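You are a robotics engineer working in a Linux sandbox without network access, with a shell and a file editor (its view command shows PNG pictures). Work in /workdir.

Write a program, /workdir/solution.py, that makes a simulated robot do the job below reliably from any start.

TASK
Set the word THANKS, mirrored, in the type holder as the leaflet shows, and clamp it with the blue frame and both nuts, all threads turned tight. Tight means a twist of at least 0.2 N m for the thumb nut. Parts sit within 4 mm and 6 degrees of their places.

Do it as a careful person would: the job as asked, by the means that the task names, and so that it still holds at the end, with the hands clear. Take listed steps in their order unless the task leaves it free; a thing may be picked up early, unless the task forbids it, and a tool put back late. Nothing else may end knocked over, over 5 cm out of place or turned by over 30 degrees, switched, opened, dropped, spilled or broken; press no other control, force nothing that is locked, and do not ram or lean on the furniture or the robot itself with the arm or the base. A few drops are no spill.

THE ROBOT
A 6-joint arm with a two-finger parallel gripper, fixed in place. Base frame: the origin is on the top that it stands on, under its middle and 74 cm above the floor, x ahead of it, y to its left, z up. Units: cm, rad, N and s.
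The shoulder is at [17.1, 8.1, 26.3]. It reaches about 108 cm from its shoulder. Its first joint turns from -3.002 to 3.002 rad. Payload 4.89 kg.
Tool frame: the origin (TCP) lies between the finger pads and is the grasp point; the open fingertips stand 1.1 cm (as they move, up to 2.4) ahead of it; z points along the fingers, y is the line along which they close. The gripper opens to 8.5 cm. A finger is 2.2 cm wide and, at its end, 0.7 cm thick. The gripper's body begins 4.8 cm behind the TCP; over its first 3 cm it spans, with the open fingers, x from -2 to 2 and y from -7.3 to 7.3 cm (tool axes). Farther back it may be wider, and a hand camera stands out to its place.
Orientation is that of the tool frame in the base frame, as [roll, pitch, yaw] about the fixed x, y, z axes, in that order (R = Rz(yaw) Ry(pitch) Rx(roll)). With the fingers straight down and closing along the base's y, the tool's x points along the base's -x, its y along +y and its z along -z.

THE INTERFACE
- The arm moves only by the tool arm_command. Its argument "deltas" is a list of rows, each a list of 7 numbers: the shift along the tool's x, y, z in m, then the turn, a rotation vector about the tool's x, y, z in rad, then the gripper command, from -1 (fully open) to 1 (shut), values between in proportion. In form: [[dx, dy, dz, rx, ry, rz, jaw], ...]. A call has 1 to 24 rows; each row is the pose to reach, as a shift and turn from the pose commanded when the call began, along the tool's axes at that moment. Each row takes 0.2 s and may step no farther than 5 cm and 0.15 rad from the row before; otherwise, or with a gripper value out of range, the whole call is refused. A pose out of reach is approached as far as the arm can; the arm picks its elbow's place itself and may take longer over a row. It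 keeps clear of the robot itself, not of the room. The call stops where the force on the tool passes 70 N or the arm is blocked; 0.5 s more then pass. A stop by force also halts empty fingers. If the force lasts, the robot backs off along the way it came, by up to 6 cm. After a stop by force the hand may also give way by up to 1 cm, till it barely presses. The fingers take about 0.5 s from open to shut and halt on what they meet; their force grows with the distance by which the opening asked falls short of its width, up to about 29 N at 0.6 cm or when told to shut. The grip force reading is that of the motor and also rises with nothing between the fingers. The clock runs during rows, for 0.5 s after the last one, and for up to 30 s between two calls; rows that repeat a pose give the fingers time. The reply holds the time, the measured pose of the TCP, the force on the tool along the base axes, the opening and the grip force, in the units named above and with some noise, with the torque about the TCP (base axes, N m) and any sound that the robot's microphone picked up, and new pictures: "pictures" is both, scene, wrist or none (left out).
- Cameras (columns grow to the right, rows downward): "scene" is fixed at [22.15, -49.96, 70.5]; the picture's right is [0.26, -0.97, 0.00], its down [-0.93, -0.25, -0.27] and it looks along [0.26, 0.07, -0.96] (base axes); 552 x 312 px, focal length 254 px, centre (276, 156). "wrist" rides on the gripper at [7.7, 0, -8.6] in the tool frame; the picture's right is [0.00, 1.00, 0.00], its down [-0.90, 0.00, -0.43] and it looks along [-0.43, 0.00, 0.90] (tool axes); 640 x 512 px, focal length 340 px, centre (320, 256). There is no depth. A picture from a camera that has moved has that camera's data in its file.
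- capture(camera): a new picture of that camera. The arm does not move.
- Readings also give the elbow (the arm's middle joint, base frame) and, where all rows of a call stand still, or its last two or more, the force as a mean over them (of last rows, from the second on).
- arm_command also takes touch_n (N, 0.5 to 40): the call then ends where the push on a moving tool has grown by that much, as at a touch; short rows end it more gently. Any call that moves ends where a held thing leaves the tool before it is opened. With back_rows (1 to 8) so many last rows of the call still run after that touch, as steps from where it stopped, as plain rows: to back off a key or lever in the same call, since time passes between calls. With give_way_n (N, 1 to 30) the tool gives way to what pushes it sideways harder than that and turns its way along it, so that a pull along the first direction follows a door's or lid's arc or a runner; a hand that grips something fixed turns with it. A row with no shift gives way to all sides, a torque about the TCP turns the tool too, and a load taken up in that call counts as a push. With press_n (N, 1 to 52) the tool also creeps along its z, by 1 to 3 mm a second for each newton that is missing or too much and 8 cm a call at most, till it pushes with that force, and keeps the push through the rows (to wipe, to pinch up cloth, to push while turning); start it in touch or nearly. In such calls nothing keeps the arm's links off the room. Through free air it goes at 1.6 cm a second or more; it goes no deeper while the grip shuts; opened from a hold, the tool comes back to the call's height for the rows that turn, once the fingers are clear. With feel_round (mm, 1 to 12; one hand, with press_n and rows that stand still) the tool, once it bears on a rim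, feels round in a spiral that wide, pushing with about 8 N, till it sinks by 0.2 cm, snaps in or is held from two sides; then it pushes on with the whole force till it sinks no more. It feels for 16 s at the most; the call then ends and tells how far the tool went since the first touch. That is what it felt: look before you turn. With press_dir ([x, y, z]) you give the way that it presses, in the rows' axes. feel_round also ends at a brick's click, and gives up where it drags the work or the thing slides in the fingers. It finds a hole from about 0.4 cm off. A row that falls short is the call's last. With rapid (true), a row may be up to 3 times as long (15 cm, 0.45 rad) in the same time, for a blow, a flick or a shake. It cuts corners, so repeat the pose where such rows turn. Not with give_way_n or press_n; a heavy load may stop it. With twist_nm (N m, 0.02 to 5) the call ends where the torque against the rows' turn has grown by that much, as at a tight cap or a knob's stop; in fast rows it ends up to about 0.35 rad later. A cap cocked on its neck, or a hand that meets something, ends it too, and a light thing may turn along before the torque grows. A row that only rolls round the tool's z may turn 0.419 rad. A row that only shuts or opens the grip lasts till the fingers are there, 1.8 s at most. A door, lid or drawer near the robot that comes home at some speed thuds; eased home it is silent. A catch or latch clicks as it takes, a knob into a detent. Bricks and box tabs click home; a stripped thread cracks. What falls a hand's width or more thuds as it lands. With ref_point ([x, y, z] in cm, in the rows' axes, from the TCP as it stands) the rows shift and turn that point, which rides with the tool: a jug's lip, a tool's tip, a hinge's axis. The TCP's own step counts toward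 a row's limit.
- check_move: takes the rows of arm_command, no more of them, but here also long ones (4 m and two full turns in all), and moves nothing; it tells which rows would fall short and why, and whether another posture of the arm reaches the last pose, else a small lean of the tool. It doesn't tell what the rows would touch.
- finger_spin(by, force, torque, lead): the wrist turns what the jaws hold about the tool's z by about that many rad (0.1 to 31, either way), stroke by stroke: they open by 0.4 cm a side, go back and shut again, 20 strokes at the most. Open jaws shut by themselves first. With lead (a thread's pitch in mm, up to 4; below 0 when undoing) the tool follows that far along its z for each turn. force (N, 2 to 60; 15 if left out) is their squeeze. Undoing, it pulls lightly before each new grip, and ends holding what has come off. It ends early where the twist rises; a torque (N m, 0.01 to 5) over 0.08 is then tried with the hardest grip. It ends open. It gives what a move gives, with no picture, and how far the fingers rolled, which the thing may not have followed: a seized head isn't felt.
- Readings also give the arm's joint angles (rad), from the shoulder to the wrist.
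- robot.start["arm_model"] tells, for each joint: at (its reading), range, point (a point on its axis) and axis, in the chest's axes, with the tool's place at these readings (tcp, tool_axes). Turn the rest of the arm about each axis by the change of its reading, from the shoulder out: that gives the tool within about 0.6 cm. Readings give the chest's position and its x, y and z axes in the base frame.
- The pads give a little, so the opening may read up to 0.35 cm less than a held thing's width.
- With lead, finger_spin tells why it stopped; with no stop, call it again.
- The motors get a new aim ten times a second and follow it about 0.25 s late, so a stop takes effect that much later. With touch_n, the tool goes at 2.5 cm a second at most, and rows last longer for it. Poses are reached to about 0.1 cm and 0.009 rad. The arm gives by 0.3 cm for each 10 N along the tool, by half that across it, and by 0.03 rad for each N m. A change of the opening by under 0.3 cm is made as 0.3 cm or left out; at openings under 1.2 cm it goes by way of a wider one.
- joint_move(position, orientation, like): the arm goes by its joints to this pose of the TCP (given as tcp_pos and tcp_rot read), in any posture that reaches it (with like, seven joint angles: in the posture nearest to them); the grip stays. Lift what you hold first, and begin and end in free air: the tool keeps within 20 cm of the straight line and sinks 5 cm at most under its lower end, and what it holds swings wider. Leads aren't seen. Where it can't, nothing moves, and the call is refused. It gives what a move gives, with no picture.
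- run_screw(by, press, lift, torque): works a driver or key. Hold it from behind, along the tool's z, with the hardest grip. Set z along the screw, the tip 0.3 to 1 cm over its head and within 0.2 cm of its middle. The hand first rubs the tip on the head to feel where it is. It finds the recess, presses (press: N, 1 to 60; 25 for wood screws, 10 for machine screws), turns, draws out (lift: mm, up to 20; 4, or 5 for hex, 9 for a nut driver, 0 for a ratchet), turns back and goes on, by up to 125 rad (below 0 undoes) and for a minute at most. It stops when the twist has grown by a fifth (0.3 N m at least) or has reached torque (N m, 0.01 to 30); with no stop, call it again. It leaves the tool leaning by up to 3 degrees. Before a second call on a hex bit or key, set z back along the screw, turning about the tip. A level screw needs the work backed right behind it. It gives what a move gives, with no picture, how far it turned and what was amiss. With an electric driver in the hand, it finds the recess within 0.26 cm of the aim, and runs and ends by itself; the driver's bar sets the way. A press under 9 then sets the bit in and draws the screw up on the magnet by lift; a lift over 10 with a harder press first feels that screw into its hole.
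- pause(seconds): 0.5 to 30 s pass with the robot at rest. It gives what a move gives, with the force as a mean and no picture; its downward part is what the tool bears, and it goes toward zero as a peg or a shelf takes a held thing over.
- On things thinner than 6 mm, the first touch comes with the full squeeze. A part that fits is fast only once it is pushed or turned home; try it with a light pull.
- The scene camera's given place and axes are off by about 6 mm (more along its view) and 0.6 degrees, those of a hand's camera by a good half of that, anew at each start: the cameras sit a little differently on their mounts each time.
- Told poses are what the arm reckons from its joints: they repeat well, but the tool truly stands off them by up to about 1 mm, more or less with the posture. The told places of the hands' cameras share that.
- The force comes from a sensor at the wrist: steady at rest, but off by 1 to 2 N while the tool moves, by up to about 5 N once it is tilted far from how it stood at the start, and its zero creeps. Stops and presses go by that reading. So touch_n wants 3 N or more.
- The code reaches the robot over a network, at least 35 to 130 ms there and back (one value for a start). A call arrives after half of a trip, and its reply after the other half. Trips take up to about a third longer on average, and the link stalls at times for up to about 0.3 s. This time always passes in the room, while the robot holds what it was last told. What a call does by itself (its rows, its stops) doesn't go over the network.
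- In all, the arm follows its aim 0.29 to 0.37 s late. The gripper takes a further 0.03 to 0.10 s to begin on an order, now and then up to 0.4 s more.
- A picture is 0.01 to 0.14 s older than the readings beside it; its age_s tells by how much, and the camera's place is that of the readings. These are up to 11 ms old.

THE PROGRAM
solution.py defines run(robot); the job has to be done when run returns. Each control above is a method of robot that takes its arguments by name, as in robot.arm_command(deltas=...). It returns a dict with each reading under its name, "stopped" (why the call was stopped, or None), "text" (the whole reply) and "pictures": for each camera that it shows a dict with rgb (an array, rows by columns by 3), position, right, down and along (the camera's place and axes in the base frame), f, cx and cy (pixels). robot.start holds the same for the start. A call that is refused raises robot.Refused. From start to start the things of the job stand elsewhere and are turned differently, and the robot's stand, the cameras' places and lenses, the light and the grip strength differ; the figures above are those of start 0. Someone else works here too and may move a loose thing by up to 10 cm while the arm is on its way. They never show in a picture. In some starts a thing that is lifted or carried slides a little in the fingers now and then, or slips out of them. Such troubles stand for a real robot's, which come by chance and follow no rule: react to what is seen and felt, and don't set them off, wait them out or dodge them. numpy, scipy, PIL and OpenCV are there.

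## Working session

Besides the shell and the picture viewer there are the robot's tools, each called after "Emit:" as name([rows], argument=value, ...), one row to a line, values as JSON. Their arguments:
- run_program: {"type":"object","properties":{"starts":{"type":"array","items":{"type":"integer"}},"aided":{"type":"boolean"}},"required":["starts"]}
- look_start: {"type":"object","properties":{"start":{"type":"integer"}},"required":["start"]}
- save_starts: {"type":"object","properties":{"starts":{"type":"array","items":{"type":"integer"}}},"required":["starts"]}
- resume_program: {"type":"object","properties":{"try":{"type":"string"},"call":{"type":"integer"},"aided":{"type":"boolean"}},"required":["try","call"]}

Start 0 reads:
t: 0.0
tcp_pos: [45.57, -31.5, 28.06]
tcp_rot: [3.142, 0.0, 3.141]
force: [0.0, 0.0, 0.0]
moment: [0.0, 0.0, 0.0]
opening: 8.51
gripper_force: 0.0
joint angles: [-0.941, 0.075, 0.0, 1.929, 2.004, 1.571, -0.941]
elbow: [8.41, -2.21, 68.7]
chest position: [-0.01, -0.01, 26.29]
chest axes: [[1.0, 0.0, 0.0], [0.0, 1.0, 0.0], [0.0, 0.0, 1.0]]
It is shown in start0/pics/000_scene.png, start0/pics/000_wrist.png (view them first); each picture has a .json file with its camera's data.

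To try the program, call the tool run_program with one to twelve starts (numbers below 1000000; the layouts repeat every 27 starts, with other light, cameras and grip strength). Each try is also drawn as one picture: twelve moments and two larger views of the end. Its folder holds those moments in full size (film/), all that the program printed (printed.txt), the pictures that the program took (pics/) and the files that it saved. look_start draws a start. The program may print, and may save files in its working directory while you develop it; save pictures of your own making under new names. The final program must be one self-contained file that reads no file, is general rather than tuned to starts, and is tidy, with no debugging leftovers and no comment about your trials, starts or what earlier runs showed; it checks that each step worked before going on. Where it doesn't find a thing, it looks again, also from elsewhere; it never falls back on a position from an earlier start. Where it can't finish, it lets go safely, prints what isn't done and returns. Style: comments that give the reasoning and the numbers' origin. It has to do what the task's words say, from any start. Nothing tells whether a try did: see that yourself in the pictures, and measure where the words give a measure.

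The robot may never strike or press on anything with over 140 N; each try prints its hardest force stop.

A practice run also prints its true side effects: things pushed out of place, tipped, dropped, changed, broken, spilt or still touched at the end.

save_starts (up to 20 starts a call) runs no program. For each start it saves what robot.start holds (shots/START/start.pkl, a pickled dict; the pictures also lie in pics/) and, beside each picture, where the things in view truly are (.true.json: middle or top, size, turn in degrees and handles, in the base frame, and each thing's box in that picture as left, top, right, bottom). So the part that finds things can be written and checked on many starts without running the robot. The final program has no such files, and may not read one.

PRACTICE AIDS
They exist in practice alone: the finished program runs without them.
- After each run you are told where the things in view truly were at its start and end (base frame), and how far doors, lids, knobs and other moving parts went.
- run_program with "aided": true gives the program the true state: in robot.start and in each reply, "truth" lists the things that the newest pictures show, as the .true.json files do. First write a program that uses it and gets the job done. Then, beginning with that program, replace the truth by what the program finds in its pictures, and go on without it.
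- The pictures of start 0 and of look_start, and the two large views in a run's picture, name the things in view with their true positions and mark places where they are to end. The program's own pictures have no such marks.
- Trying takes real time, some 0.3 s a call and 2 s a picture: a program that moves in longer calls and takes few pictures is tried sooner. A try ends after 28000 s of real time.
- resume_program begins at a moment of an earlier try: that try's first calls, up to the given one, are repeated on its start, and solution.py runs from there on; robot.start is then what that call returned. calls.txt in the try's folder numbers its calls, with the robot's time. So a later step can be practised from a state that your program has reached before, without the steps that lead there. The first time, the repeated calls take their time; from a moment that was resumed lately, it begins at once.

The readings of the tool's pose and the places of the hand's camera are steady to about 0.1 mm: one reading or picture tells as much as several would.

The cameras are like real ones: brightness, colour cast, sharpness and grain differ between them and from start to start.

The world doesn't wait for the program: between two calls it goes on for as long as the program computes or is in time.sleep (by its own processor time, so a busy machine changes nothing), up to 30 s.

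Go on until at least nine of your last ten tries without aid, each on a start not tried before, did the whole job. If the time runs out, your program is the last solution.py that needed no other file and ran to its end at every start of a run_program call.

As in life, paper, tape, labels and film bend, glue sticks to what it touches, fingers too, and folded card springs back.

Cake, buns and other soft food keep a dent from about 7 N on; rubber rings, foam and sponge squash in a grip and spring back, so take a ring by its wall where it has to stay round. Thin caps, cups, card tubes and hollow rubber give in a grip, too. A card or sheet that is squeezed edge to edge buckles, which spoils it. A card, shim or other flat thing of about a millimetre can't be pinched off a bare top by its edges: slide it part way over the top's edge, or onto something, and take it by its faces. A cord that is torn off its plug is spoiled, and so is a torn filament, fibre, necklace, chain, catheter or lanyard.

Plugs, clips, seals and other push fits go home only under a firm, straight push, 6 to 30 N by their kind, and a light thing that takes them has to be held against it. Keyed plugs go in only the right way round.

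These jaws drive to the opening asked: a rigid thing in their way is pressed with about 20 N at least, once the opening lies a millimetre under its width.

```bash
cd /workdir; ls -laR . | head -50; cat start0/pics/*.json; nproc; free -g; python3 -c "import numpy, scipy, cv2, PIL; print(numpy.__version__, scipy.__version__, cv2.__version__, PIL.__version__)"; python3 --version
```

```text
.:
total 16
drwxr-xr-x  4 agent agent 4096 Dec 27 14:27 .
drwxr-xr-x 22 root  root  4096 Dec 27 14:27 ..
drwxr-xr-x  2 agent agent 4096 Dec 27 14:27 pics
drwxr-xr-x  3 agent agent 4096 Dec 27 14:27 start0

./pics:
total 8
drwxr-xr-x 2 agent agent 4096 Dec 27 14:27 .
drwxr-xr-x 4 agent agent 4096 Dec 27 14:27 ..

./start0:
total 12
drwxr-xr-x 3 agent agent 4096 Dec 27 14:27 .
drwxr-xr-x 4 agent agent 4096 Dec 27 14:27 ..
drwxr-xr-x 2 agent agent 4096 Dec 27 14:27 pics

./start0/pics:
total 616
drwxr-xr-x 2 agent agent   4096 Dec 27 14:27 .
drwxr-xr-x 3 agent agent   4096 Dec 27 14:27 ..
-rw-r--r-- 1 agent agent    195 Jan  1  1970 000_scene.json
-rw-r--r-- 1 agent agent 246028 Jan  1  1970 000_scene.png
-rw-r--r-- 1 agent agent    194 Jan  1  1970 000_wrist.json
-rw-r--r-- 1 agent agent 362242 Jan  1  1970 000_wrist.png
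{"position": [22.15, -49.96, 70.5], "right": [0.2579, -0.9662, 0.0], "down": [-0.9308, -0.2484, -0.2681], "along": [0.2591, 0.0691, -0.9634], "f": 254.0, "cx": 276.0, "cy": 156.0, "age_s": 0.115}{"position": [37.99, -31.44, 36.58], "right": [-0.0019, 1.0, -0.0004], "down": [0.9025, 0.0018, 0.4307], "along": [0.4307, 0.0005, -0.9025], "f": 340.1, "cx": 320.0, "cy": 256.0, "age_s": 0.115}2
               total        used        free      shared  buff/cache   available
Mem:               3           0           3           0           0           3
Swap:              0           0           0
2.3.5 1.16.1 4.12.0 12.3.0
Python 3.13.15
```

View /workdir/start0/pics/000_scene.png

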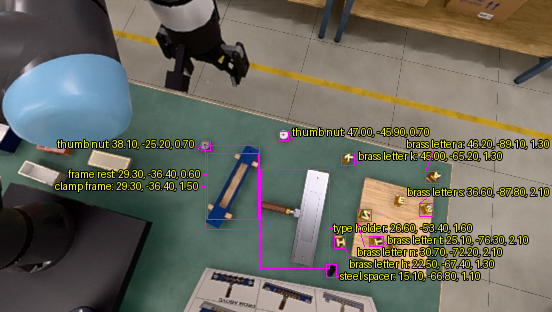

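View /workdir/start0/pics/000_wrist.png

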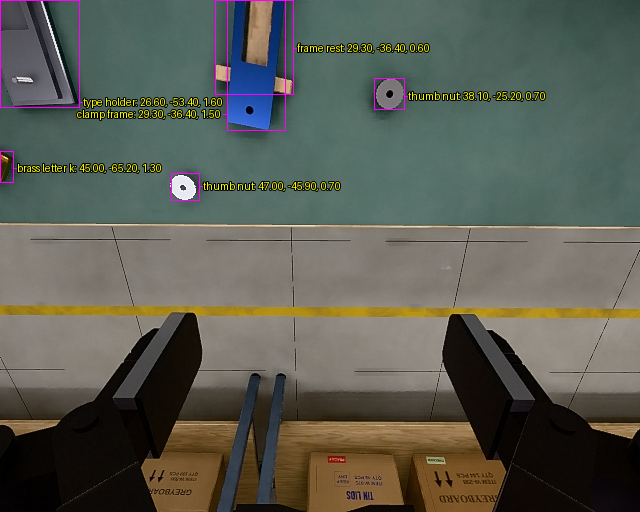

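Emit:
save_starts(starts=[0,1,2,3,4,5,6,7,8,9,10,11,12,13,14,15,16,17,18,19])

```text
shots/0: start.pkl, pics/000_scene.true.json, pics/000_wrist.true.json
shots/1: start.pkl, pics/000_scene.true.json, pics/000_wrist.true.json
shots/2: start.pkl, pics/000_scene.true.json, pics/000_wrist.true.json
shots/3: start.pkl, pics/000_scene.true.json, pics/000_wrist.true.json
shots/4: start.pkl, pics/000_scene.true.json, pics/000_wrist.true.json
shots/5: start.pkl, pics/000_scene.true.json, pics/000_wrist.true.json
shots/6: start.pkl, pics/000_scene.true.json, pics/000_wrist.true.json
shots/7: start.pkl, pics/000_scene.true.json, pics/000_wrist.true.json
shots/8: start.pkl, pics/000_scene.true.json, pics/000_wrist.true.json
shots/9: start.pkl, pics/000_scene.true.json, pics/000_wrist.true.json
shots/10: start.pkl, pics/000_scene.true.json, pics/000_wrist.true.json
shots/11: start.pkl, pics/000_scene.true.json, pics/000_wrist.true.json
shots/12: start.pkl, pics/000_scene.true.json, pics/000_wrist.true.json
shots/13: start.pkl, pics/000_scene.true.json, pics/000_wrist.true.json
shots/14: start.pkl, pics/000_scene.true.json, pics/000_wrist.true.json
shots/15: start.pkl, pics/000_scene.true.json, pics/000_wrist.true.json
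shots/16: start.pkl, pics/000_scene.true.json, pics/000_wrist.true.json
shots/17: start.pkl, pics/000_scene.true.json, pics/000_wrist.true.json
shots/18: start.pkl, pics/000_scene.true.json, pics/000_wrist.true.json
shots/19: start.pkl, pics/000_scene.true.json, pics/000_wrist.true.json
```

Emit:
look_start(start=1)

```text
t: 0.0
tcp_pos: [55.1, -21.61, 30.03]
tcp_rot: [-3.14, -0.002, 3.141]
force: [0.0, 0.0, 0.0]
moment: [0.0, 0.0, 0.0]
opening: 8.53
gripper_force: 0.0
joint angles: [-0.665, 0.127, 0.0, 1.813, 1.941, 1.573, -0.665]
elbow: [10.7, -2.8, 68.5]
chest position: [0.01, -0.01, 26.3]
chest axes: [[1.0, -0.0004, 0.0], [0.0004, 1.0, 0.0], [0.0, 0.0, 1.0]]
pictures: runs/002_start1/pics/000_scene.png, runs/002_start1/pics/000_wrist.png
```

```bash
cd /workdir; cat shots/0/pics/000_scene.true.json; echo; cat shots/0/pics/000_wrist.true.json; echo; ls -R shots/0 runs; python3 -c "
import pickle
d=pickle.load(open('shots/0/start.pkl','rb'))
for k,v in d.items():
    if k!='pictures': print(k, v)
print({k:(v if k!='rgb' else v.shape) for k,v in d['pictures']['scene'].items()})
"
```

```text
{"time_s": 0.0, "things": [{"name": "type holder", "centre": [26.6, -53.4, 1.6], "size": [25.0, 16.5, 3.2], "yaw": 2.0, "tilt": 0, "foot_top_z": [0.0, 3.2], "box": [260, 169, 329, 268]}, {"name": "brass letter s", "centre": [36.6, -87.8, 2.1], "size": [1.6, 3.0, 2.5], "yaw": 123.0, "tilt": 0, "foot_top_z": [0.8, 3.3], "box": [419, 203, 433, 216]}, {"name": "brass letter k", "centre": [45.0, -65.2, 1.3], "size": [1.9, 3.0, 2.5], "yaw": 54.0, "tilt": 0, "foot_top_z": [0.0, 2.5], "box": [341, 153, 354, 165]}, {"name": "brass letter n", "centre": [30.7, -72.2, 2.1], "size": [2.2, 3.0, 2.5], "yaw": -7.0, "tilt": 0, "foot_top_z": [0.8, 3.3], "box": [357, 209, 371, 221]}, {"name": "brass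 letter a", "centre": [46.2, -89.1, 1.3], "size": [2.0, 3.0, 2.5], "yaw": 59.0, "tilt": 0, "foot_top_z": [0.0, 2.5], "box": [425, 171, 441, 183]}, {"name": "brass letter h", "centre": [22.5, -67.4, 1.3], "size": [2.1, 3.0, 2.5], "yaw": -72.0, "tilt": 0, "foot_top_z": [0.0, 2.5], "box": [334, 235, 345, 248]}, {"name": "brass letter t", "centre": [25.1, -76.3, 2.1], "size": [1.8, 3.0, 2.5], "yaw": 27.0, "tilt": 0, "foot_top_z": [0.8, 3.3], "box": [369, 236, 383, 246]}, {"name": "steel spacer", "centre": [15.1, -66.8, 1.1], "size": [1.2, 3.0, 2.1], "yaw": -110.0, "tilt": 0, "foot_top_z": [0.0, 2.1], "box": [326, 264, 336, 277]}, {"name": "clamp frame", "centre": [29.3, -36.4, 1.5], "size": [23.6, 4.0, 0.5], "yaw": 170.0, "tilt": 0, "foot_top_z": [1.2, 1.7], "box": [205, 145, 259, 229]}, {"name": "thumb nut", "centre": [38.1, -25.2, 0.7], "size": [2.6, 2.6, 1.3], "yaw": -1.0, "tilt": 0, "foot_top_z": [0.0, 1.3], "box": [201, 141, 210, 150]}, {"name": "thumb nut", "centre": [47.0, -45.9, 0.7], "size": [2.6, 2.6, 1.3], "yaw": 129.0, "tilt": 0, "foot_top_z": [0.0, 1.3], "box": [279, 131, 288, 140]}, {"name": "frame rest", "centre": [29.3, -36.4, 0.6], "size": [16.8, 7.0, 1.2], "yaw": 170.0, "tilt": 0, "foot_top_z": [0.0, 1.2], "box": [207, 153, 258, 219]}]}
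{"time_s": 0.0, "things": [{"name": "type holder", "centre": [26.6, -53.4, 1.6], "size": [25.0, 16.5, 3.2], "yaw": 2.0, "tilt": 0, "foot_top_z": [0.0, 3.2], "box": [0, 0, 79, 107]}, {"name": "brass letter s", "centre": [36.6, -87.8, 2.1], "size": [1.6, 3.0, 2.5], "yaw": 123.0, "tilt": 0, "foot_top_z": [0.8, 3.3]}, {"name": "brass letter k", "centre": [45.0, -65.2, 1.3], "size": [1.9, 3.0, 2.5], "yaw": 54.0, "tilt": 0, "foot_top_z": [0.0, 2.5], "box": [0, 151, 13, 182]}, {"name": "brass letter n", "centre": [30.7, -72.2, 2.1], "size": [2.2, 3.0, 2.5], "yaw": -7.0, "tilt": 0, "foot_top_z": [0.8, 3.3]}, {"name": "brass letter a", "centre": [46.2, -89.1, 1.3], "size": [2.0, 3.0, 2.5], "yaw": 59.0, "tilt": 0, "foot_top_z": [0.0, 2.5]}, {"name": "brass letter h", "centre": [22.5, -67.4, 1.3], "size": [2.1, 3.0, 2.5], "yaw": -72.0, "tilt": 0, "foot_top_z": [0.0, 2.5]}, {"name": "brass letter t", "centre": [25.1, -76.3, 2.1], "size": [1.8, 3.0, 2.5], "yaw": 27.0, "tilt": 0, "foot_top_z": [0.8, 3.3]}, {"name": "steel spacer", "centre": [15.1, -66.8, 1.1], "size": [1.2, 3.0, 2.1], "yaw": -110.0, "tilt": 0, "foot_top_z": [0.0, 2.1]}, {"name": "clamp frame", "centre": [29.3, -36.4, 1.5], "size": [23.6, 4.0, 0.5], "yaw": 170.0, "tilt": 0, "foot_top_z": [1.2, 1.7], "box": [227, 0, 285, 130]}, {"name": "thumb nut", "centre": [38.1, -25.2, 0.7], "size": [2.6, 2.6, 1.3], "yaw": -1.0, "tilt": 0, "foot_top_z": [0.0, 1.3], "box": [374, 78, 404, 109]}, {"name": "thumb nut", "centre": [47.0, -45.9, 0.7], "size": [2.6, 2.6, 1.3], "yaw": 129.0, "tilt": 0, "foot_top_z": [0.0, 1.3], "box": [171, 173, 199, 200]}, {"name": "frame rest", "centre": [29.3, -36.4, 0.6], "size": [16.8, 7.0, 1.2], "yaw": 170.0, "tilt": 0, "foot_top_z": [0.0, 1.2], "box": [215, 0, 293, 94]}]}
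runs:
002_start1

runs/002_start1:
pics

runs/002_start1/pics:
000_scene.json
000_scene.png
000_wrist.json
000_wrist.png

shots/0:
pics
start.pkl

shots/0/pics:
000_scene.json
000_scene.png
000_scene.true.json
000_wrist.json
000_wrist.png
000_wrist.true.json
stopped None
text t: 0.0
tcp_pos: [45.57, -31.5, 28.06]
tcp_rot: [3.142, 0.0, 3.141]
force: [0.0, 0.0, 0.0]
moment: [0.0, 0.0, 0.0]
opening: 8.51
gripper_force: 0.0
joint angles: [-0.941, 0.075, 0.0, 1.929, 2.004, 1.571, -0.941]
elbow: [8.41, -2.21, 68.7]
chest position: [-0.01, -0.01, 26.29]
chest axes: [[1.0, 0.0, 0.0], [0.0, 1.0, 0.0], [0.0, 0.0, 1.0]]
t 0.0
tcp_pos [45.57, -31.5, 28.06]
tcp_rot [3.142, 0.0, 3.141]
force [0.0, 0.0, 0.0]
moment [0.0, 0.0, 0.0]
opening 8.51
gripper_force 0.0
joint angles [-0.941, 0.075, 0.0, 1.929, 2.004, 1.571, -0.941]
elbow [8.41, -2.21, 68.7]
chest position [-0.01, -0.01, 26.29]
chest axes [[1.0, 0.0, 0.0], [0.0, 1.0, 0.0], [0.0, 0.0, 1.0]]
arm_model {'at': [-0.94038, 0.0747, 0.0, 1.92824, 2.00329, 1.57062, -0.94021], 'range': [[-2.96706, 2.96706], [-1.65806, 1.95477], [0.0, 0.0], [0.03491, 2.86234], [-1.15192, 4.76475], [-2.96706, 2.96706], [-3.05433, 3.05433]], 'point': [[6.0, 0.0, 0.0], [17.15, 8.14, 0.0], [17.15, 8.14, 0.0], [8.44, -2.15, 42.38], [29.42, -30.9, 25.97], [39.68, -23.42, 25.97], [45.58, -31.5, 15.97]], 'axis': [[0.0, 0.0, 1.0], [0.8078, 0.5895, 0.0], [0.0, 0.0, 0.0], [0.8078, 0.5895, 0.0], [-0.8078, -0.5895, 0.0], [-0.5895, 0.8078, -0.0002], [0.0003, -0.0001, -1.0]], 'slides': [False, False, False, False, False, False, False], 'tcp': [45.58, -31.5, 1.76], 'tool_axes': [[-1.0, 0.0001, -0.0003], [0.0001, 1.0, -0.0001], [0.0003, -0.0001, -1.0]]}
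{'position': array([ 22.15, -49.96,  70.5 ]), 'right': array([ 0.2579, -0.9662,  0.    ]), 'down': array([-0.9308, -0.2484, -0.2681]), 'along': array([ 0.2591,  0.0691, -0.9634]), 'f': 254.0, 'cx': 276.0, 'cy': 156.0, 'age_s': 0.115, 'rgb': (312, 552, 3)}
```

Emit:
save_starts(starts=[20,21,22,23,24,25,26,27,28,29,30,31,32,33,34,35,36,37,38,39])

```text
shots/20: start.pkl, pics/000_scene.true.json, pics/000_wrist.true.json
shots/21: start.pkl, pics/000_scene.true.json, pics/000_wrist.true.json
shots/22: start.pkl, pics/000_scene.true.json, pics/000_wrist.true.json
shots/23: start.pkl, pics/000_scene.true.json, pics/000_wrist.true.json
shots/24: start.pkl, pics/000_scene.true.json, pics/000_wrist.true.json
shots/25: start.pkl, pics/000_scene.true.json, pics/000_wrist.true.json
shots/26: start.pkl, pics/000_scene.true.json, pics/000_wrist.true.json
shots/27: start.pkl, pics/000_scene.true.json, pics/000_wrist.true.json
shots/28: start.pkl, pics/000_scene.true.json, pics/000_wrist.true.json
shots/29: start.pkl, pics/000_scene.true.json, pics/000_wrist.true.json
shots/30: start.pkl, pics/000_scene.true.json, pics/000_wrist.true.json
shots/31: start.pkl, pics/000_scene.true.json, pics/000_wrist.true.json
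shots/32: start.pkl, pics/000_scene.true.json, pics/000_wrist.true.json
shots/33: start.pkl, pics/000_scene.true.json, pics/000_wrist.true.json
shots/34: start.pkl, pics/000_scene.true.json, pics/000_wrist.true.json
shots/35: start.pkl, pics/000_scene.true.json, pics/000_wrist.true.json
shots/36: start.pkl, pics/000_scene.true.json, pics/000_wrist.true.json
shots/37: start.pkl, pics/000_scene.true.json, pics/000_wrist.true.json
shots/38: start.pkl, pics/000_scene.true.json, pics/000_wrist.true.json
shots/39: start.pkl, pics/000_scene.true.json, pics/000_wrist.true.json
```

```bash
cd /workdir; mkdir -p tmp; cat > mont.py <<'E'
import pickle, numpy as np, cv2, sys
from PIL import Image
def load(i): return pickle.load(open(f'shots/{i}/start.pkl','rb'))
for g in range(3):
    ims=[]
    for i in range(g*9,g*9+9):
        a=load(i)['pictures']['scene']['rgb'].copy()
        cv2.putText(a,str(i),(5,20),0,0.7,(255,255,0),2)
        ims.append(a)
    M=np.vstack([np.hstack(ims[r*3:r*3+3]) for r in range(3)])
    Image.fromarray(M).save(f'tmp/m{g}.png')
a=load(0)['pictures']['scene']['rgb']
Image.fromarray(cv2.resize(a,None,fx=3,fy=3,interpolation=cv2.INTER_CUBIC)).save('tmp/s0.png')
E
python3 mont.py
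```

```text
(no output)
```

View /workdir/tmp/s0.png

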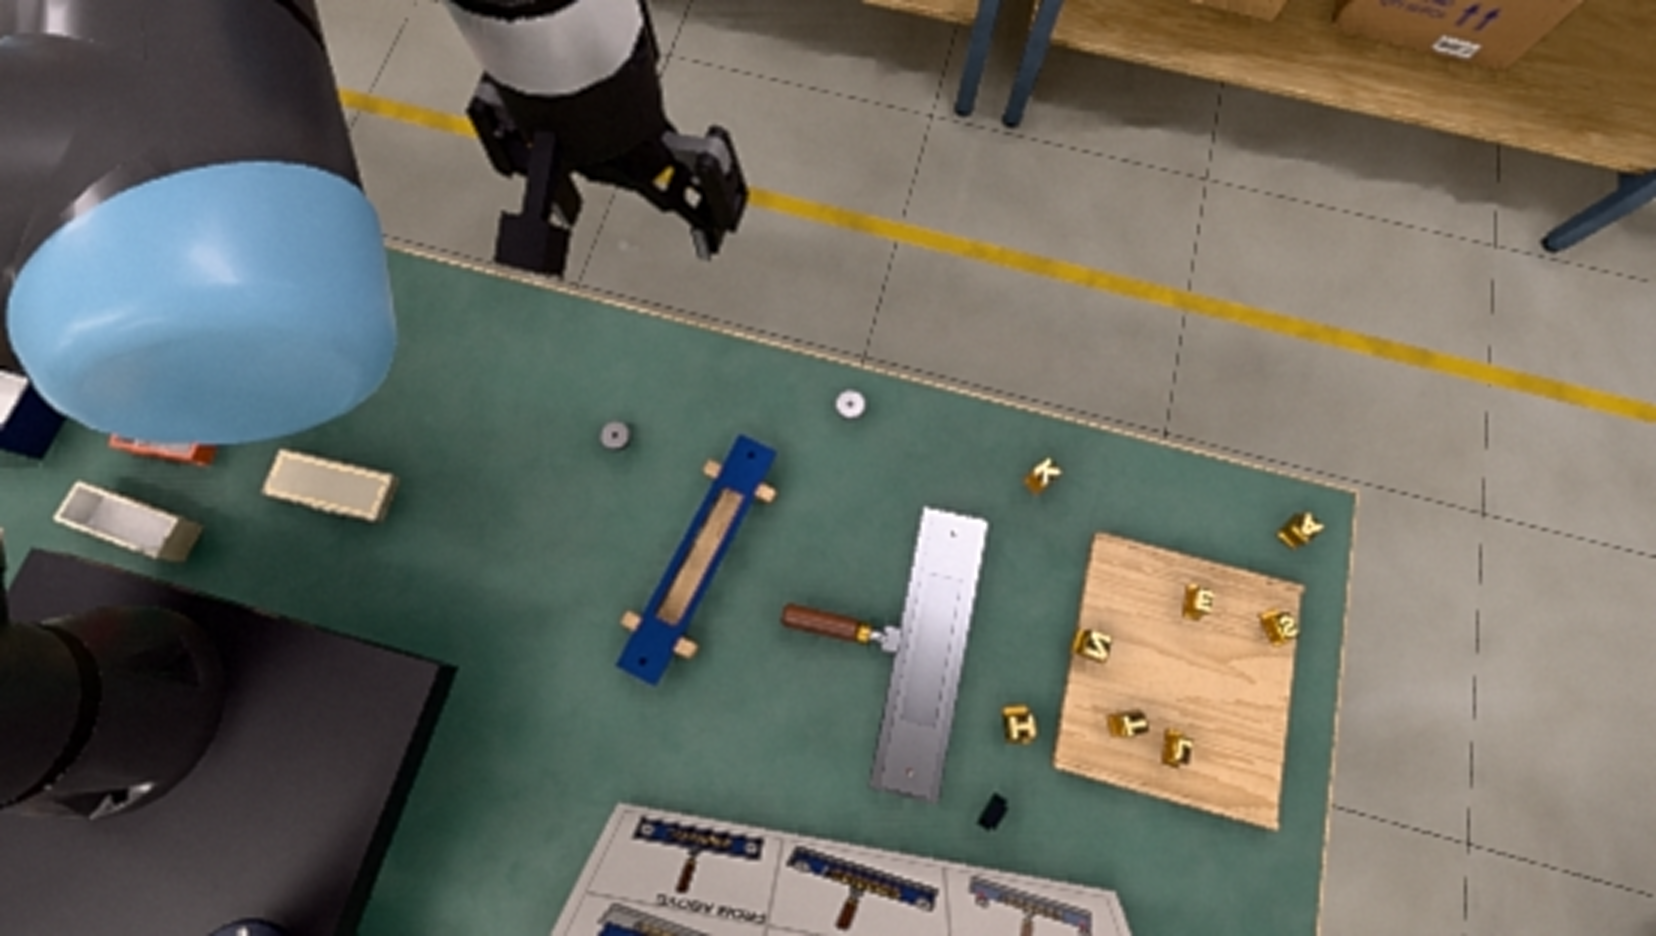

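View /workdir/tmp/m0.png

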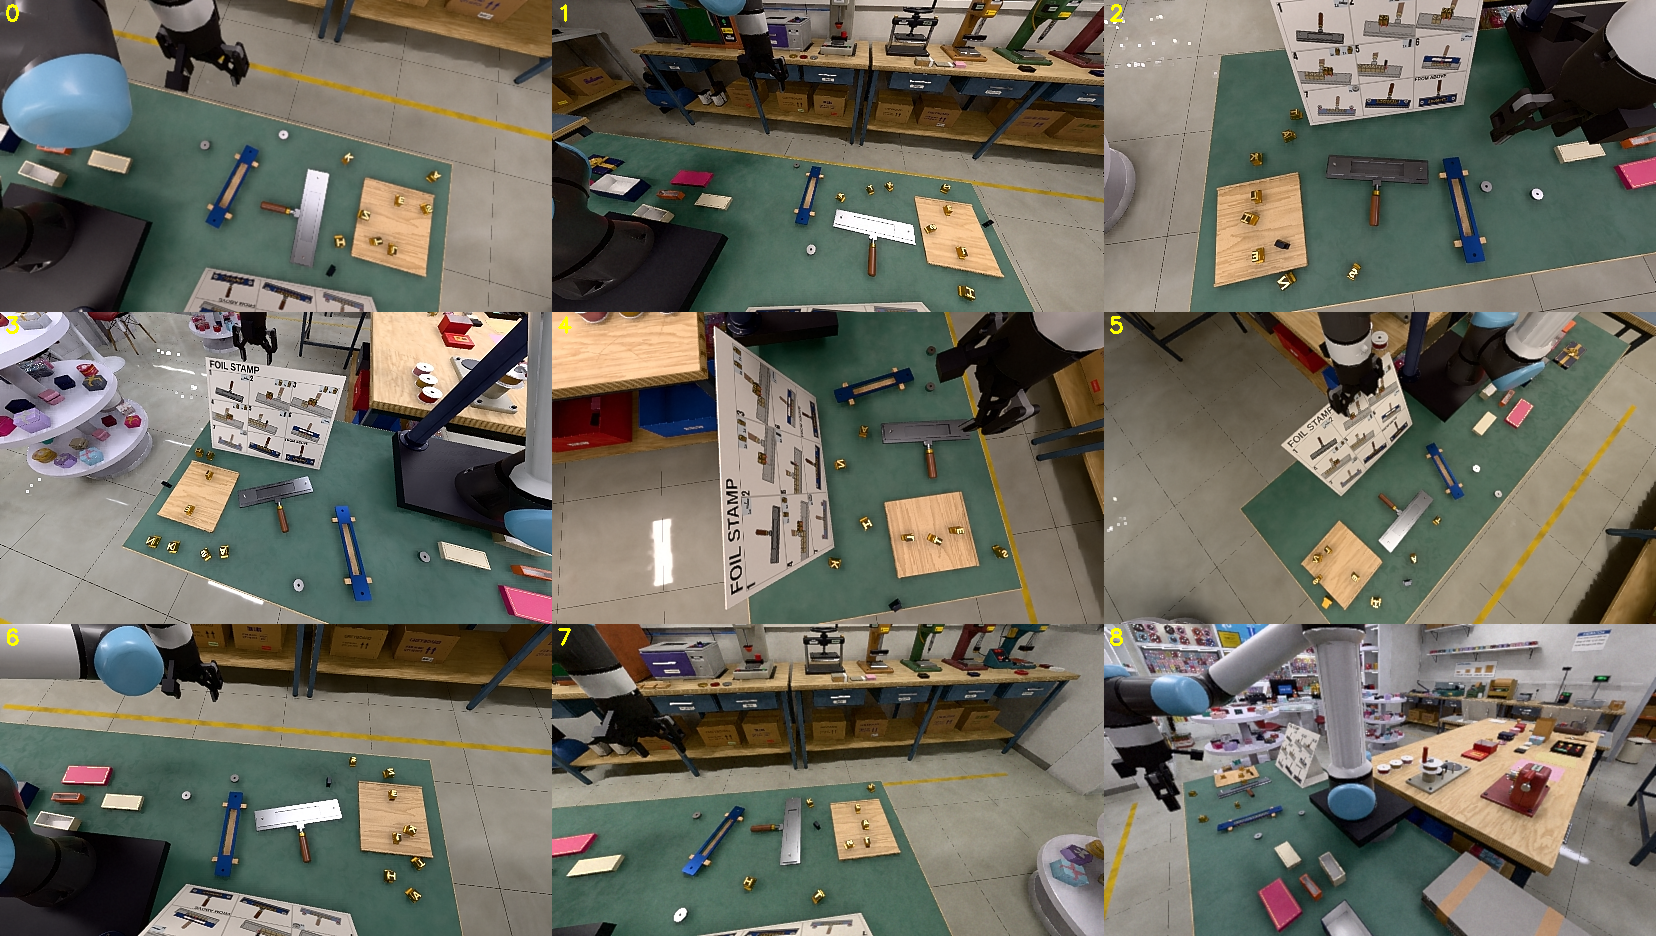

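```bash
cd /workdir; cat > lay.py <<'E'
import json,pickle
for i in range(40):
    T={}
    for c in ('scene','wrist'):
        for k,t in enumerate(json.load(open(f'shots/{i}/pics/000_{c}.true.json'))['things']):
            T[(t['name'],tuple(t['centre']))]=t
    d=pickle.load(open(f'shots/{i}/start.pkl','rb'))
    print(i,'tcp',d['tcp_pos'],d['tcp_rot'][2],'cam',d['pictures']['scene']['position'],d['pictures']['scene']['f'],d['pictures']['scene']['rgb'].shape, d['pictures']['wrist']['f'],d['pictures']['wrist']['rgb'].shape)
    print('   ',' | '.join(f"{t['name'].split()[-1]} {t['centre'][0]:.0f},{t['centre'][1]:.0f},{t['foot_top_z'][0]:.1f} y{t['yaw']:.0f}"+(f" T{t['tilt']}" if t['tilt'] else '') for t in T.values()))
E
python3 lay.py
```

```text
0 tcp [45.57, -31.5, 28.06] 3.141 cam [ 22.15 -49.96  70.5 ] 254.0 (312, 552, 3) 340.1 (512, 640, 3)
    holder 27,-53,0.0 y2 | s 37,-88,0.8 y123 | k 45,-65,0.0 y54 | n 31,-72,0.8 y-7 | a 46,-89,0.0 y59 | h 22,-67,0.0 y-72 | t 25,-76,0.8 y27 | spacer 15,-67,0.0 y-110 | frame 29,-36,1.2 y170 | nut 38,-25,0.0 y-1 | nut 47,-46,0.0 y129 | rest 29,-36,0.0 y170
1 tcp [55.1, -21.61, 30.03] 3.141 cam [  5.4  -49.93  54.64] 167.3 (312, 552, 3) 340.1 (512, 640, 3)
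    holder 22,-61,0.0 y87 | s 30,-78,0.8 y-156 | k 44,-67,0.0 y129 | n 46,-88,0.0 y63 | a 36,-50,0.0 y-24 | h 15,-84,0.0 y-14 | t 41,-60,0.0 y-59 | spacer 35,-98,0.0 y33 | frame 36,-38,1.2 y-180 | nut 18,-43,0.0 y120 | nut 48,-30,0.0 y-107 | rest 36,-38,0.0 y-180 | lid 26,-6,0.0 y92
2 tcp [28.93, -42.0, 25.78] -3.142 cam [ 39.8  -64.97  54.51] 224.5 (312, 552, 3) 340.1 (512, 640, 3)
    holder 29,-64,0.0 y-101 | s 46,-71,0.0 y51 | k 18,-92,0.0 y93 | n 46,-85,0.0 y-149 | a 12,-84,0.0 y21 | h 32,-93,0.8 y-28 | t 6,-82,0.0 y0 | spacer 38,-86,0.8 y152 | frame 36,-45,1.2 y179 | nut 32,-38,0.0 y-61 | nut 36,-26,0.0 y-113 | rest 36,-45,0.0 y179 | leaflet -0,-58,0.0 y91 | lid 26,-11,0.0 y92
3 tcp [-19.86, -75.02, 21.76] -3.142 cam [ 39.71 -50.09  54.56] 167.3 (312, 552, 3) 340.1 (512, 640, 3)
    holder 22,-54,0.0 y-61 | s 42,-70,0.0 y143 | k 42,-80,0.0 y-77 | n 43,-86,0.0 y-85 | a 40,-65,0.0 y-67 | h 11,-89,0.0 y-73 | t 11,-84,0.0 y91 | spacer 26,-93,0.0 y-5 | frame 28,-32,1.2 y-162 | nut 25,-12,0.0 y28 | nut 41,-44,0.0 y-131 | leaflet -3,-65,0.0 y93 | l 19,-80,0.8 y90
4 tcp [29.46, -52.2, 24.68] 3.14 cam [  5.02 -64.91  54.49] 200.4 (312, 552, 3) 340.1 (512, 640, 3)
    holder 36,-55,0.0 y174 | s 48,-85,0.0 y16 | k 5,-81,0.0 y72 | n 11,-56,0.0 y-86 | a 19,-48,0.0 y161 | h 15,-73,0.0 y19 | t 31,-79,0.8 y52 | spacer 18,-93,0.0 y114 | frame 24,-34,1.2 y-170 | nut 44,-26,0.0 y-1 | nut 40,-37,0.0 y4 | rest 24,-34,0.0 y-170 | l 25,-78,0.8 y89 | e 38,-78,0.8 y89 | board 31,-78,0.0 y89 | leaflet -4,-56,0.0 y89
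5 tcp [-1.27, -47.98, 30.83] 3.14 cam [ 21.89 -64.89  70.5 ] 185.0 (312, 552, 3) 340.1 (512, 640, 3)
    holder 24,-58,0.0 y93 | s 22,-94,0.8 y-1 | k 29,-96,0.0 y-76 T90 | n 16,-89,0.8 y125 | a 40,-66,0.0 y-124 | h 40,-84,0.0 y127 | t 38,-50,0.0 y-178 | spacer 44,-73,0.0 y-36 | frame 27,-34,1.2 y159 | nut 48,-27,0.0 y20 | nut 36,-24,0.0 y159 | leaflet -4,-49,0.0 y92 | rest 27,-34,0.0 y159
6 tcp [47.81, -25.09, 25.02] 3.136 cam [  5.26 -49.97  70.54] 251.4 (312, 552, 3) 340.1 (512, 640, 3)
    holder 23,-54,0.0 y105 | s 48,-69,0.0 y98 | k 27,-84,0.8 y-21 | n 44,-80,0.0 y-170 | a 10,-84,0.0 y-48 | h 14,-78,0.0 y-94 | t 18,-86,0.0 y125 | spacer 40,-62,0.0 y-91 | frame 21,-35,1.2 y-179 | nut 38,-33,0.0 y89 | nut 30,-20,0.0 y-85 | rest 21,-35,0.0 y-179 | lid 26,-1,0.0 y92
7 tcp [48.13, -26.47, 27.05] -3.141 cam [  5.41 -65.04  54.65] 179.4 (312, 552, 3) 340.1 (512, 640, 3)
    holder 38,-52,0.0 y-1 | s 29,-75,0.8 y11 | k 47,-63,0.0 y115 | n 52,-89,0.0 y115 | a 35,-82,0.8 y-91 | h 22,-46,0.0 y68 | t 16,-64,0.0 y-148 | spacer 37,-65,0.0 y-57 | frame 37,-33,1.2 y156 | nut 46,-23,0.0 y72 | nut 16,-30,0.0 y-26 | rest 37,-33,0.0 y156 | lid 32,-1,0.0 y92
8 tcp [50.47, -17.7, 26.5] 3.141 cam [39.65 49.63 54.78] 196.2 (312, 552, 3) 340.1 (512, 640, 3)
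    holder 31,-63,0.0 y2 | a 51,-49,0.0 y61 | h 53,-78,0.0 y47 | t 38,-50,0.0 y176 | frame 35,-36,1.2 y171 | nut 36,-22,0.0 y-13 | lid 32,-6,0.0 y92 | rest 35,-36,0.0 y171 | lid 39,8,0.0 y94 | box 31,10,0.0 y95
9 tcp [56.76, -11.87, 31.65] 3.142 cam [  5.34 -64.96  70.59] 238.9 (312, 552, 3) 340.1 (512, 640, 3)
    holder 23,-53,0.0 y101 | s 28,-92,0.0 y-18 T20 | k 37,-62,0.0 y-142 | n 42,-94,0.0 y-78 | a 47,-81,0.0 y164 | h 37,-92,0.0 y-172 | t 46,-59,0.0 y-85 | spacer 15,-76,0.0 y-68 | frame 32,-30,1.2 y-156 | nut 40,-50,0.0 y-39 | nut 47,-53,0.0 y-176 | rest 32,-30,0.0 y-156 | lid 26,-1,0.0 y92
10 tcp [63.29, -11.44, 33.82] 3.141 cam [  5.44 -50.01  54.67] 209.2 (312, 552, 3) 340.1 (512, 640, 3)
    holder 26,-52,0.0 y89 | s 26,-68,0.0 y130 | k 50,-49,0.0 y63 | n 21,-88,0.0 y90 | a 53,-90,0.0 y104 | h 48,-58,0.0 y-171 | t 42,-68,0.0 y60 | spacer 34,-69,0.0 y-134 T90 | frame 34,-29,1.2 y-155 | nut 40,-41,0.0 y25 | nut 41,-19,0.0 y-135
11 tcp [50.98, -28.28, 26.86] -3.142 cam [  5.19 -64.88  70.53] 180.7 (312, 552, 3) 340.1 (512, 640, 3)
    holder 20,-56,0.0 y93 | s 32,-91,0.0 y176 T25 | k 16,-83,0.0 y-155 | n 47,-81,0.0 y-87 | a 34,-43,0.0 y57 | h 10,-89,0.0 y168 | t 36,-60,0.0 y-43 | frame 24,-34,1.2 y177 | nut 42,-34,0.0 y-92 | rest 24,-34,0.0 y177 | lid 26,-1,0.0 y92
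12 tcp [17.43, -39.83, 33.93] -3.141 cam [  5.29 -64.78  54.6 ] 167.5 (312, 552, 3) 340.1 (512, 640, 3)
    holder 28,-53,0.0 y88 | s 24,-92,0.0 y103 | k 41,-65,0.0 y28 | n 14,-76,0.0 y2 | a 48,-88,0.0 y124 | h 44,-81,0.0 y-106 | t 40,-51,0.0 y171 | spacer 17,-69,0.0 y39 | frame 18,-32,1.2 y-180 | nut 31,-22,0.0 y150 | nut 47,-27,0.0 y109 | rest 18,-32,0.0 y-180 | leaflet -0,-61,0.0 y88
13 tcp [46.28, -8.22, 26.99] -3.141 cam [  5.24 -64.8   70.57] 227.0 (312, 552, 3) 340.1 (512, 640, 3)
    holder 32,-35,0.0 y180 | s 36,-50,0.0 y-88 | k 50,-53,0.0 y168 | n 18,-71,0.0 y-83 | a 27,-53,0.0 y-75 T90 | h 35,-64,0.8 y-131 | t 52,-38,0.0 y-30 | spacer 34,-46,0.0 y-90 | frame 39,-20,1.2 y178 | nut 29,-6,0.0 y-67 | nut 41,0,0.0 y25 | rest 39,-20,0.0 y178 | lid 32,14,0.0 y92
14 tcp [54.21, -13.39, 25.36] 3.141 cam [  5.36 -49.83  54.64] 200.1 (312, 552, 3) 340.1 (512, 640, 3)
    holder 30,-48,0.0 y-5 | s 23,-68,0.0 y-70 | k 41,-91,-0.1 y158 T20 | n 38,-76,0.8 y75 | a 51,-65,0.0 y24 | h 48,-83,0.0 y-177 | t 52,-71,0.0 y-11 | spacer 37,-65,0.0 y167 | frame 35,-32,1.2 y-178 | nut 49,-53,0.0 y113 | nut 49,-23,0.0 y132 | lid 32,-1,0.0 y92 | rest 35,-32,0.0 y-178 | lid 39,14,0.0 y94 | box 31,16,0.0 y95
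15 tcp [14.98, -44.24, 32.31] 3.141 cam [ 39.75 -50.03  54.54] 167.3 (312, 552, 3) 340.1 (512, 640, 3)
    holder 29,-53,0.0 y92 | s 17,-51,0.0 y-19 | k 29,-81,0.8 y1 | n 42,-88,0.0 y104 | a 25,-75,0.8 y170 | h 11,-79,0.0 y161 | t 20,-83,0.8 y-89 | spacer 3,-81,0.0 y169 | frame 29,-34,1.2 y-173 | nut 41,-21,0.0 y71 | nut 41,-59,0.0 y-118 | leaflet -6,-53,0.0 y104 | rest 29,-34,0.0 y-173
16 tcp [39.29, -46.04, 31.34] -3.142 cam [39.57 49.67 70.84] 170.9 (312, 552, 3) 340.1 (512, 640, 3)
    holder 26,-50,0.0 y-5 | s 41,-66,0.0 y-165 | k 43,-45,0.0 y-100 | n 45,-75,0.0 y-108 | a 36,-66,0.0 y8 | h 44,-81,0.0 y-30 | spacer 39,-73,0.8 y174 | frame 38,-31,1.2 y172 | nut 26,-15,0.0 y-48 | nut 45,-19,0.0 y-94 | rest 38,-31,0.0 y172
17 tcp [-19.36, -75.17, 26.02] -3.141 cam [ 21.95 -64.88  70.49] 181.2 (312, 552, 3) 340.1 (512, 640, 3)
    holder 18,-53,0.0 y-88 | s 13,-76,0.0 y-46 | k 30,-44,0.0 y-94 | n 42,-88,0.0 y85 | a 18,-90,0.8 y-79 | h 43,-79,0.0 y33 | t 34,-67,0.0 y151 | spacer 3,-86,0.0 y-43 | frame 30,-31,1.2 y164 | nut 19,-19,0.0 y0 | nut 30,-51,0.0 y-94 | leaflet -6,-46,0.0 y100
18 tcp [4.93, -58.41, 26.23] 3.14 cam [ 21.94 -64.88  54.49] 187.1 (312, 552, 3) 340.1 (512, 640, 3)
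    holder 22,-53,0.0 y100 | s 40,-62,0.0 y117 | k 37,-71,0.8 y178 | n 22,-69,0.0 y6 T22 | a 15,-87,0.0 y-96 | h 46,-79,0.0 y121 | t 36,-48,0.0 y56 | spacer 40,-58,0.0 y-121 | frame 38,-32,1.2 y171 | nut 21,-19,0.0 y50 | nut 31,-22,0.0 y-119 | leaflet -3,-51,0.0 y93 | l 23,-80,0.8 y90 | board 30,-80,0.0 y90 | e 36,-80,0.8 y90
19 tcp [0.01, -52.11, 29.39] -3.142 cam [ 39.68 -64.97  54.58] 167.3 (312, 552, 3) 340.1 (512, 640, 3)
    holder 24,-57,0.0 y180 | s 20,-88,0.8 y88 | k 34,-88,0.8 y-106 | n 27,-88,0.8 y138 | a 44,-54,0.0 y-73 | h 44,-75,0.0 y-75 | t 42,-68,0.0 y-135 | spacer 46,-61,0.0 y168 | frame 34,-35,1.2 y-163 | nut 47,-48,0.0 y15 | nut 25,-20,0.0 y25 | leaflet -3,-68,0.0 y98
20 tcp [15.24, -52.44, 33.58] -3.141 cam [ 39.97 -50.19  70.51] 187.7 (312, 552, 3) 340.1 (512, 640, 3)
    holder 27,-64,0.0 y103 | s 37,-86,0.8 y-162 | k 30,-87,0.8 y20 | n 45,-74,0.0 y24 | a 50,-80,0.0 y-93 | h 50,-92,0.0 y79 | t 50,-61,0.0 y46 | spacer 41,-84,0.8 y-128 | frame 41,-40,1.2 y159 | nut 42,-28,0.0 y15 | nut 48,-67,0.0 y141 | leaflet 0,-58,0.0 y88 | rest 41,-40,0.0 y159
21 tcp [-13.11, -76.49, 27.61] -3.141 cam [ 21.85 -49.95  70.5 ] 167.3 (312, 552, 3) 340.1 (512, 640, 3)
    holder 22,-55,0.0 y88 | s 48,-73,0.0 y-59 | k 39,-60,0.0 y-61 | n 45,-63,0.0 y-109 | a 35,-93,0.0 y-54 | h 27,-72,0.8 y-98 | t 40,-51,0.0 y54 | spacer 30,-81,0.8 y-29 | frame 33,-33,1.2 y-170 | nut 37,-45,0.0 y-51 | nut 34,-21,0.0 y86 | leaflet -4,-66,0.0 y88
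22 tcp [54.67, -14.57, 32.06] 3.14 cam [  5.38 -64.83  54.66] 203.8 (312, 552, 3) 340.1 (512, 640, 3)
    holder 27,-48,0.0 y104 | s 27,-85,0.8 y138 | k 43,-42,0.0 y-55 | n 22,-68,0.0 y76 | a 43,-65,-0.1 y157 T19 | h 39,-88,0.0 y14 | t 45,-58,0.0 y7 | spacer 51,-78,0.0 y-66 | frame 34,-26,1.2 y-177 | nut 48,-17,0.0 y-19 | nut 50,-42,0.0 y78 | rest 34,-26,0.0 y-177 | lid 32,4,0.0 y92
23 tcp [14.08, -42.75, 25.9] -3.141 cam [ 39.71 -65.04  70.56] 182.9 (312, 552, 3) 340.1 (512, 640, 3)
    holder 21,-66,0.0 y81 | s 35,-66,0.0 y90 | k 46,-55,0.0 y-6 | n 46,-91,0.0 y-79 | a 39,-61,0.0 y129 | h 18,-90,0.0 y-89 | t 45,-80,0.0 y158 | spacer 27,-98,0.8 y-168 | frame 34,-42,1.2 y153 | nut 3,-41,0.0 y-86 | nut 48,-61,0.0 y127 | rest 34,-42,0.0 y153 | leaflet -3,-72,0.0 y88 | lid 26,-11,0.0 y92
24 tcp [-0.57, -56.03, 28.03] 3.141 cam [ 39.82 -49.95  70.51] 222.8 (312, 552, 3) 340.1 (512, 640, 3)
    holder 29,-49,0.0 y108 | k 42,-82,0.8 y174 | n 50,-64,0.0 y-147 | a 43,-69,0.8 y116 | h 44,-60,0.0 y25 | t 47,-51,0.0 y35 | spacer 22,-74,0.0 y3 | frame 33,-27,1.2 y176 | nut 37,-17,0.0 y53 | nut 42,-10,0.0 y-158 | leaflet 2,-52,0.0 y81 | l 29,-76,0.8 y90
25 tcp [49.32, -27.53, 24.37] 3.141 cam [  5.34 -49.85  54.61] 217.6 (312, 552, 3) 340.1 (512, 640, 3)
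    holder 33,-50,0.0 y-2 | s 44,-66,0.0 y-76 | k 21,-68,0.0 y-86 | n 50,-65,0.0 y18 | a 30,-71,0.8 y-105 | h 33,-92,0.0 y-40 | t 53,-88,0.0 y9 | spacer 36,-64,0.0 y-44 | frame 36,-29,1.2 y-159 | nut 36,-18,0.0 y-26 | nut 15,-36,0.0 y-126 | rest 36,-29,0.0 y-159 | lid 32,-1,0.0 y92
26 tcp [-15.66, -76.0, 27.85] 3.141 cam [ 21.86 -64.87  70.51] 167.3 (312, 552, 3) 340.1 (512, 640, 3)
    holder 25,-47,0.0 y-165 | s 23,-62,0.0 y67 | k 46,-81,0.0 y-107 | n 43,-54,0.0 y-55 | a 43,-62,0.0 y100 | h 22,-88,0.0 y-36 | t 16,-77,0.0 y176 | spacer 13,-72,0.0 y169 | frame 20,-26,1.2 y148 | nut 46,-17,0.0 y176 | nut 41,-30,0.0 y138 | leaflet -4,-49,0.0 y91
27 tcp [26.55, -48.85, 26.47] 3.141 cam [ 39.78 -65.04  54.53] 189.9 (312, 552, 3) 340.1 (512, 640, 3)
    holder 27,-53,0.0 y2 | s 37,-88,0.8 y123 | k 45,-65,0.0 y54 | n 31,-72,0.8 y-7 | a 46,-89,0.0 y59 | h 22,-67,0.0 y-72 | t 25,-76,0.8 y27 | spacer 15,-67,0.0 y-110 | frame 29,-36,1.2 y170 | nut 38,-25,0.0 y-1 | nut 47,-46,0.0 y129 | rest 29,-36,0.0 y170 | leaflet 0,-58,0.0 y96 | l 24,-80,0.8 y90 | board 30,-80,0.0 y90 | e 37,-80,0.8 y90
28 tcp [35.89, -45.86, 28.39] 3.142 cam [39.88 49.44 54.98] 203.9 (312, 552, 3) 340.1 (512, 640, 3)
    holder 22,-61,0.0 y87 | k 44,-67,0.0 y129 | a 36,-50,0.0 y-24 | t 41,-60,0.0 y-59 | frame 36,-38,1.2 y-180 | nut 48,-30,0.0 y-107 | rest 36,-38,0.0 y-180 | leaflet -2,-54,0.0 y101
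29 tcp [32.29, -31.66, 29.15] -3.14 cam [  5.12 -64.81  70.52] 192.4 (312, 552, 3) 340.1 (512, 640, 3)
    holder 29,-64,0.0 y-101 | s 46,-71,0.0 y51 | k 18,-92,0.0 y93 | n 46,-85,0.0 y-149 | a 12,-84,0.0 y21 | h 32,-93,0.8 y-28 | t 6,-82,0.0 y0 | spacer 38,-86,0.8 y152 | frame 36,-45,1.2 y179 | nut 32,-38,0.0 y-61 | nut 36,-26,0.0 y-113 | rest 36,-45,0.0 y179 | lid 26,-11,0.0 y92
30 tcp [-15.21, -76.08, 32.97] -3.141 cam [  5.15 -65.    70.5 ] 167.3 (312, 552, 3) 340.1 (512, 640, 3)
    holder 22,-54,0.0 y-61 | s 42,-70,0.0 y143 | k 42,-80,0.0 y-77 | n 43,-86,0.0 y-85 | a 40,-65,0.0 y-67 | h 11,-89,0.0 y-73 | t 11,-84,0.0 y91 | spacer 26,-93,0.0 y-5 | frame 28,-32,1.2 y-162 | nut 25,-12,0.0 y28 | nut 41,-44,0.0 y-131 | leaflet -3,-65,0.0 y93
31 tcp [45.51, -17.75, 33.26] 3.142 cam [  5.27 -49.92  70.55] 188.9 (312, 552, 3) 340.1 (512, 640, 3)
    holder 36,-55,0.0 y174 | s 48,-85,0.0 y16 | k 5,-81,0.0 y72 | n 11,-56,0.0 y-86 | a 19,-48,0.0 y161 | h 15,-73,0.0 y19 | t 31,-79,0.8 y52 | spacer 18,-93,0.0 y114 | frame 24,-34,1.2 y-170 | nut 44,-26,0.0 y-1 | nut 40,-37,0.0 y4 | lid 26,-1,0.0 y92 | rest 24,-34,0.0 y-170
32 tcp [46.9, -27.66, 33.01] -3.141 cam [  5.39 -50.01  54.62] 192.8 (312, 552, 3) 340.1 (512, 640, 3)
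    holder 24,-58,0.0 y93 | s 22,-94,0.8 y-1 | k 29,-96,0.0 y-76 T90 | n 16,-89,0.8 y125 | a 40,-66,0.0 y-124 | h 40,-84,0.0 y127 | t 38,-50,0.0 y-178 | spacer 44,-73,0.0 y-36 | frame 27,-34,1.2 y159 | nut 48,-27,0.0 y20 | nut 36,-24,0.0 y159 | rest 27,-34,0.0 y159 | lid 26,-6,0.0 y92
33 tcp [2.14, -47.55, 26.0] -3.141 cam [ 39.9  -50.06  70.49] 225.2 (312, 552, 3) 340.1 (512, 640, 3)
    holder 23,-54,0.0 y105 | s 48,-69,0.0 y98 | k 27,-84,0.8 y-21 | n 44,-80,0.0 y-170 | a 10,-84,0.0 y-48 | h 14,-78,0.0 y-94 | t 18,-86,0.0 y125 | spacer 40,-62,0.0 y-91 | frame 21,-35,1.2 y-179 | nut 38,-33,0.0 y89 | nut 30,-20,0.0 y-85 | leaflet -4,-46,0.0 y87 | rest 21,-35,0.0 y-179
34 tcp [-1.0, -54.57, 30.35] 3.141 cam [ 39.78 -49.97  70.52] 222.9 (312, 552, 3) 340.1 (512, 640, 3)
    holder 38,-52,0.0 y-1 | s 29,-75,0.8 y11 | k 47,-63,0.0 y115 | n 52,-89,0.0 y115 | a 35,-82,0.8 y-91 | h 22,-46,0.0 y68 | t 16,-64,0.0 y-148 | spacer 37,-65,0.0 y-57 | frame 37,-33,1.2 y156 | nut 46,-23,0.0 y72 | nut 16,-30,0.0 y-26 | leaflet 2,-53,0.0 y90
35 tcp [46.19, -24.41, 27.0] 3.14 cam [  5.35 -50.07  54.6 ] 198.8 (312, 552, 3) 340.1 (512, 640, 3)
    holder 31,-63,0.0 y2 | s 30,-74,0.0 y-65 | k 30,-82,0.8 y64 | n 28,-93,0.8 y-155 | a 51,-49,0.0 y61 | h 53,-78,0.0 y47 | t 38,-50,0.0 y176 | spacer 25,-81,0.8 y-173 | frame 35,-36,1.2 y171 | nut 36,-22,0.0 y-13 | nut 18,-25,0.0 y74 | rest 35,-36,0.0 y171 | lid 32,-6,0.0 y92 | lid 39,8,0.0 y94
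36 tcp [39.08, -43.98, 31.9] 3.141 cam [  5.37 -65.03  54.61] 220.4 (312, 552, 3) 340.1 (512, 640, 3)
    holder 23,-53,0.0 y101 | s 28,-92,0.0 y-18 T20 | k 37,-62,0.0 y-142 | n 42,-94,0.0 y-78 | a 47,-81,0.0 y164 | h 37,-92,0.0 y-172 | t 46,-59,0.0 y-85 | spacer 15,-76,0.0 y-68 | frame 32,-30,1.2 y-156 | nut 40,-50,0.0 y-39 | nut 47,-53,0.0 y-176 | rest 32,-30,0.0 y-156
37 tcp [0.01, -45.78, 26.91] -3.141 cam [ 39.83 -50.03  70.51] 197.5 (312, 552, 3) 340.1 (512, 640, 3)
    holder 26,-52,0.0 y89 | s 26,-68,0.0 y130 | k 50,-49,0.0 y63 | n 21,-88,0.0 y90 | a 53,-90,0.0 y104 | h 48,-58,0.0 y-171 | t 42,-68,0.0 y60 | spacer 34,-69,0.0 y-134 T90 | frame 34,-29,1.2 y-155 | nut 40,-41,0.0 y25 | nut 41,-19,0.0 y-135 | leaflet 3,-50,0.0 y100 | reel -22,-10,11.0 y-133
38 tcp [47.49, -25.23, 29.32] 3.142 cam [  5.36 -50.02  54.61] 200.4 (312, 552, 3) 340.1 (512, 640, 3)
    holder 20,-56,0.0 y93 | s 32,-91,0.0 y176 T25 | k 16,-83,0.0 y-155 | n 47,-81,0.0 y-87 | a 34,-43,0.0 y57 | h 10,-89,0.0 y168 | t 36,-60,0.0 y-43 | spacer 32,-75,0.8 y-117 | frame 24,-34,1.2 y177 | nut 42,-34,0.0 y-92 | nut 31,-21,0.0 y17 | rest 24,-34,0.0 y177 | lid 26,-1,0.0 y92
39 tcp [26.92, -57.41, 25.08] -3.14 cam [  5.22 -65.05  54.52] 253.4 (312, 552, 3) 340.1 (512, 640, 3)
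    holder 28,-53,0.0 y88 | s 24,-92,0.0 y103 | k 41,-65,0.0 y28 | n 14,-76,0.0 y2 | a 48,-88,0.0 y124 | h 44,-81,0.0 y-106 | t 40,-51,0.0 y171 | spacer 17,-69,0.0 y39 | frame 18,-32,1.2 y-180 | nut 31,-22,0.0 y150 | nut 47,-27,0.0 y109 | leaflet -0,-61,0.0 y88 | l 24,-80,0.8 y90 | board 30,-80,0.0 y90 | e 37,-80,0.8 y90 | rest 18,-32,0.0 y-180
```

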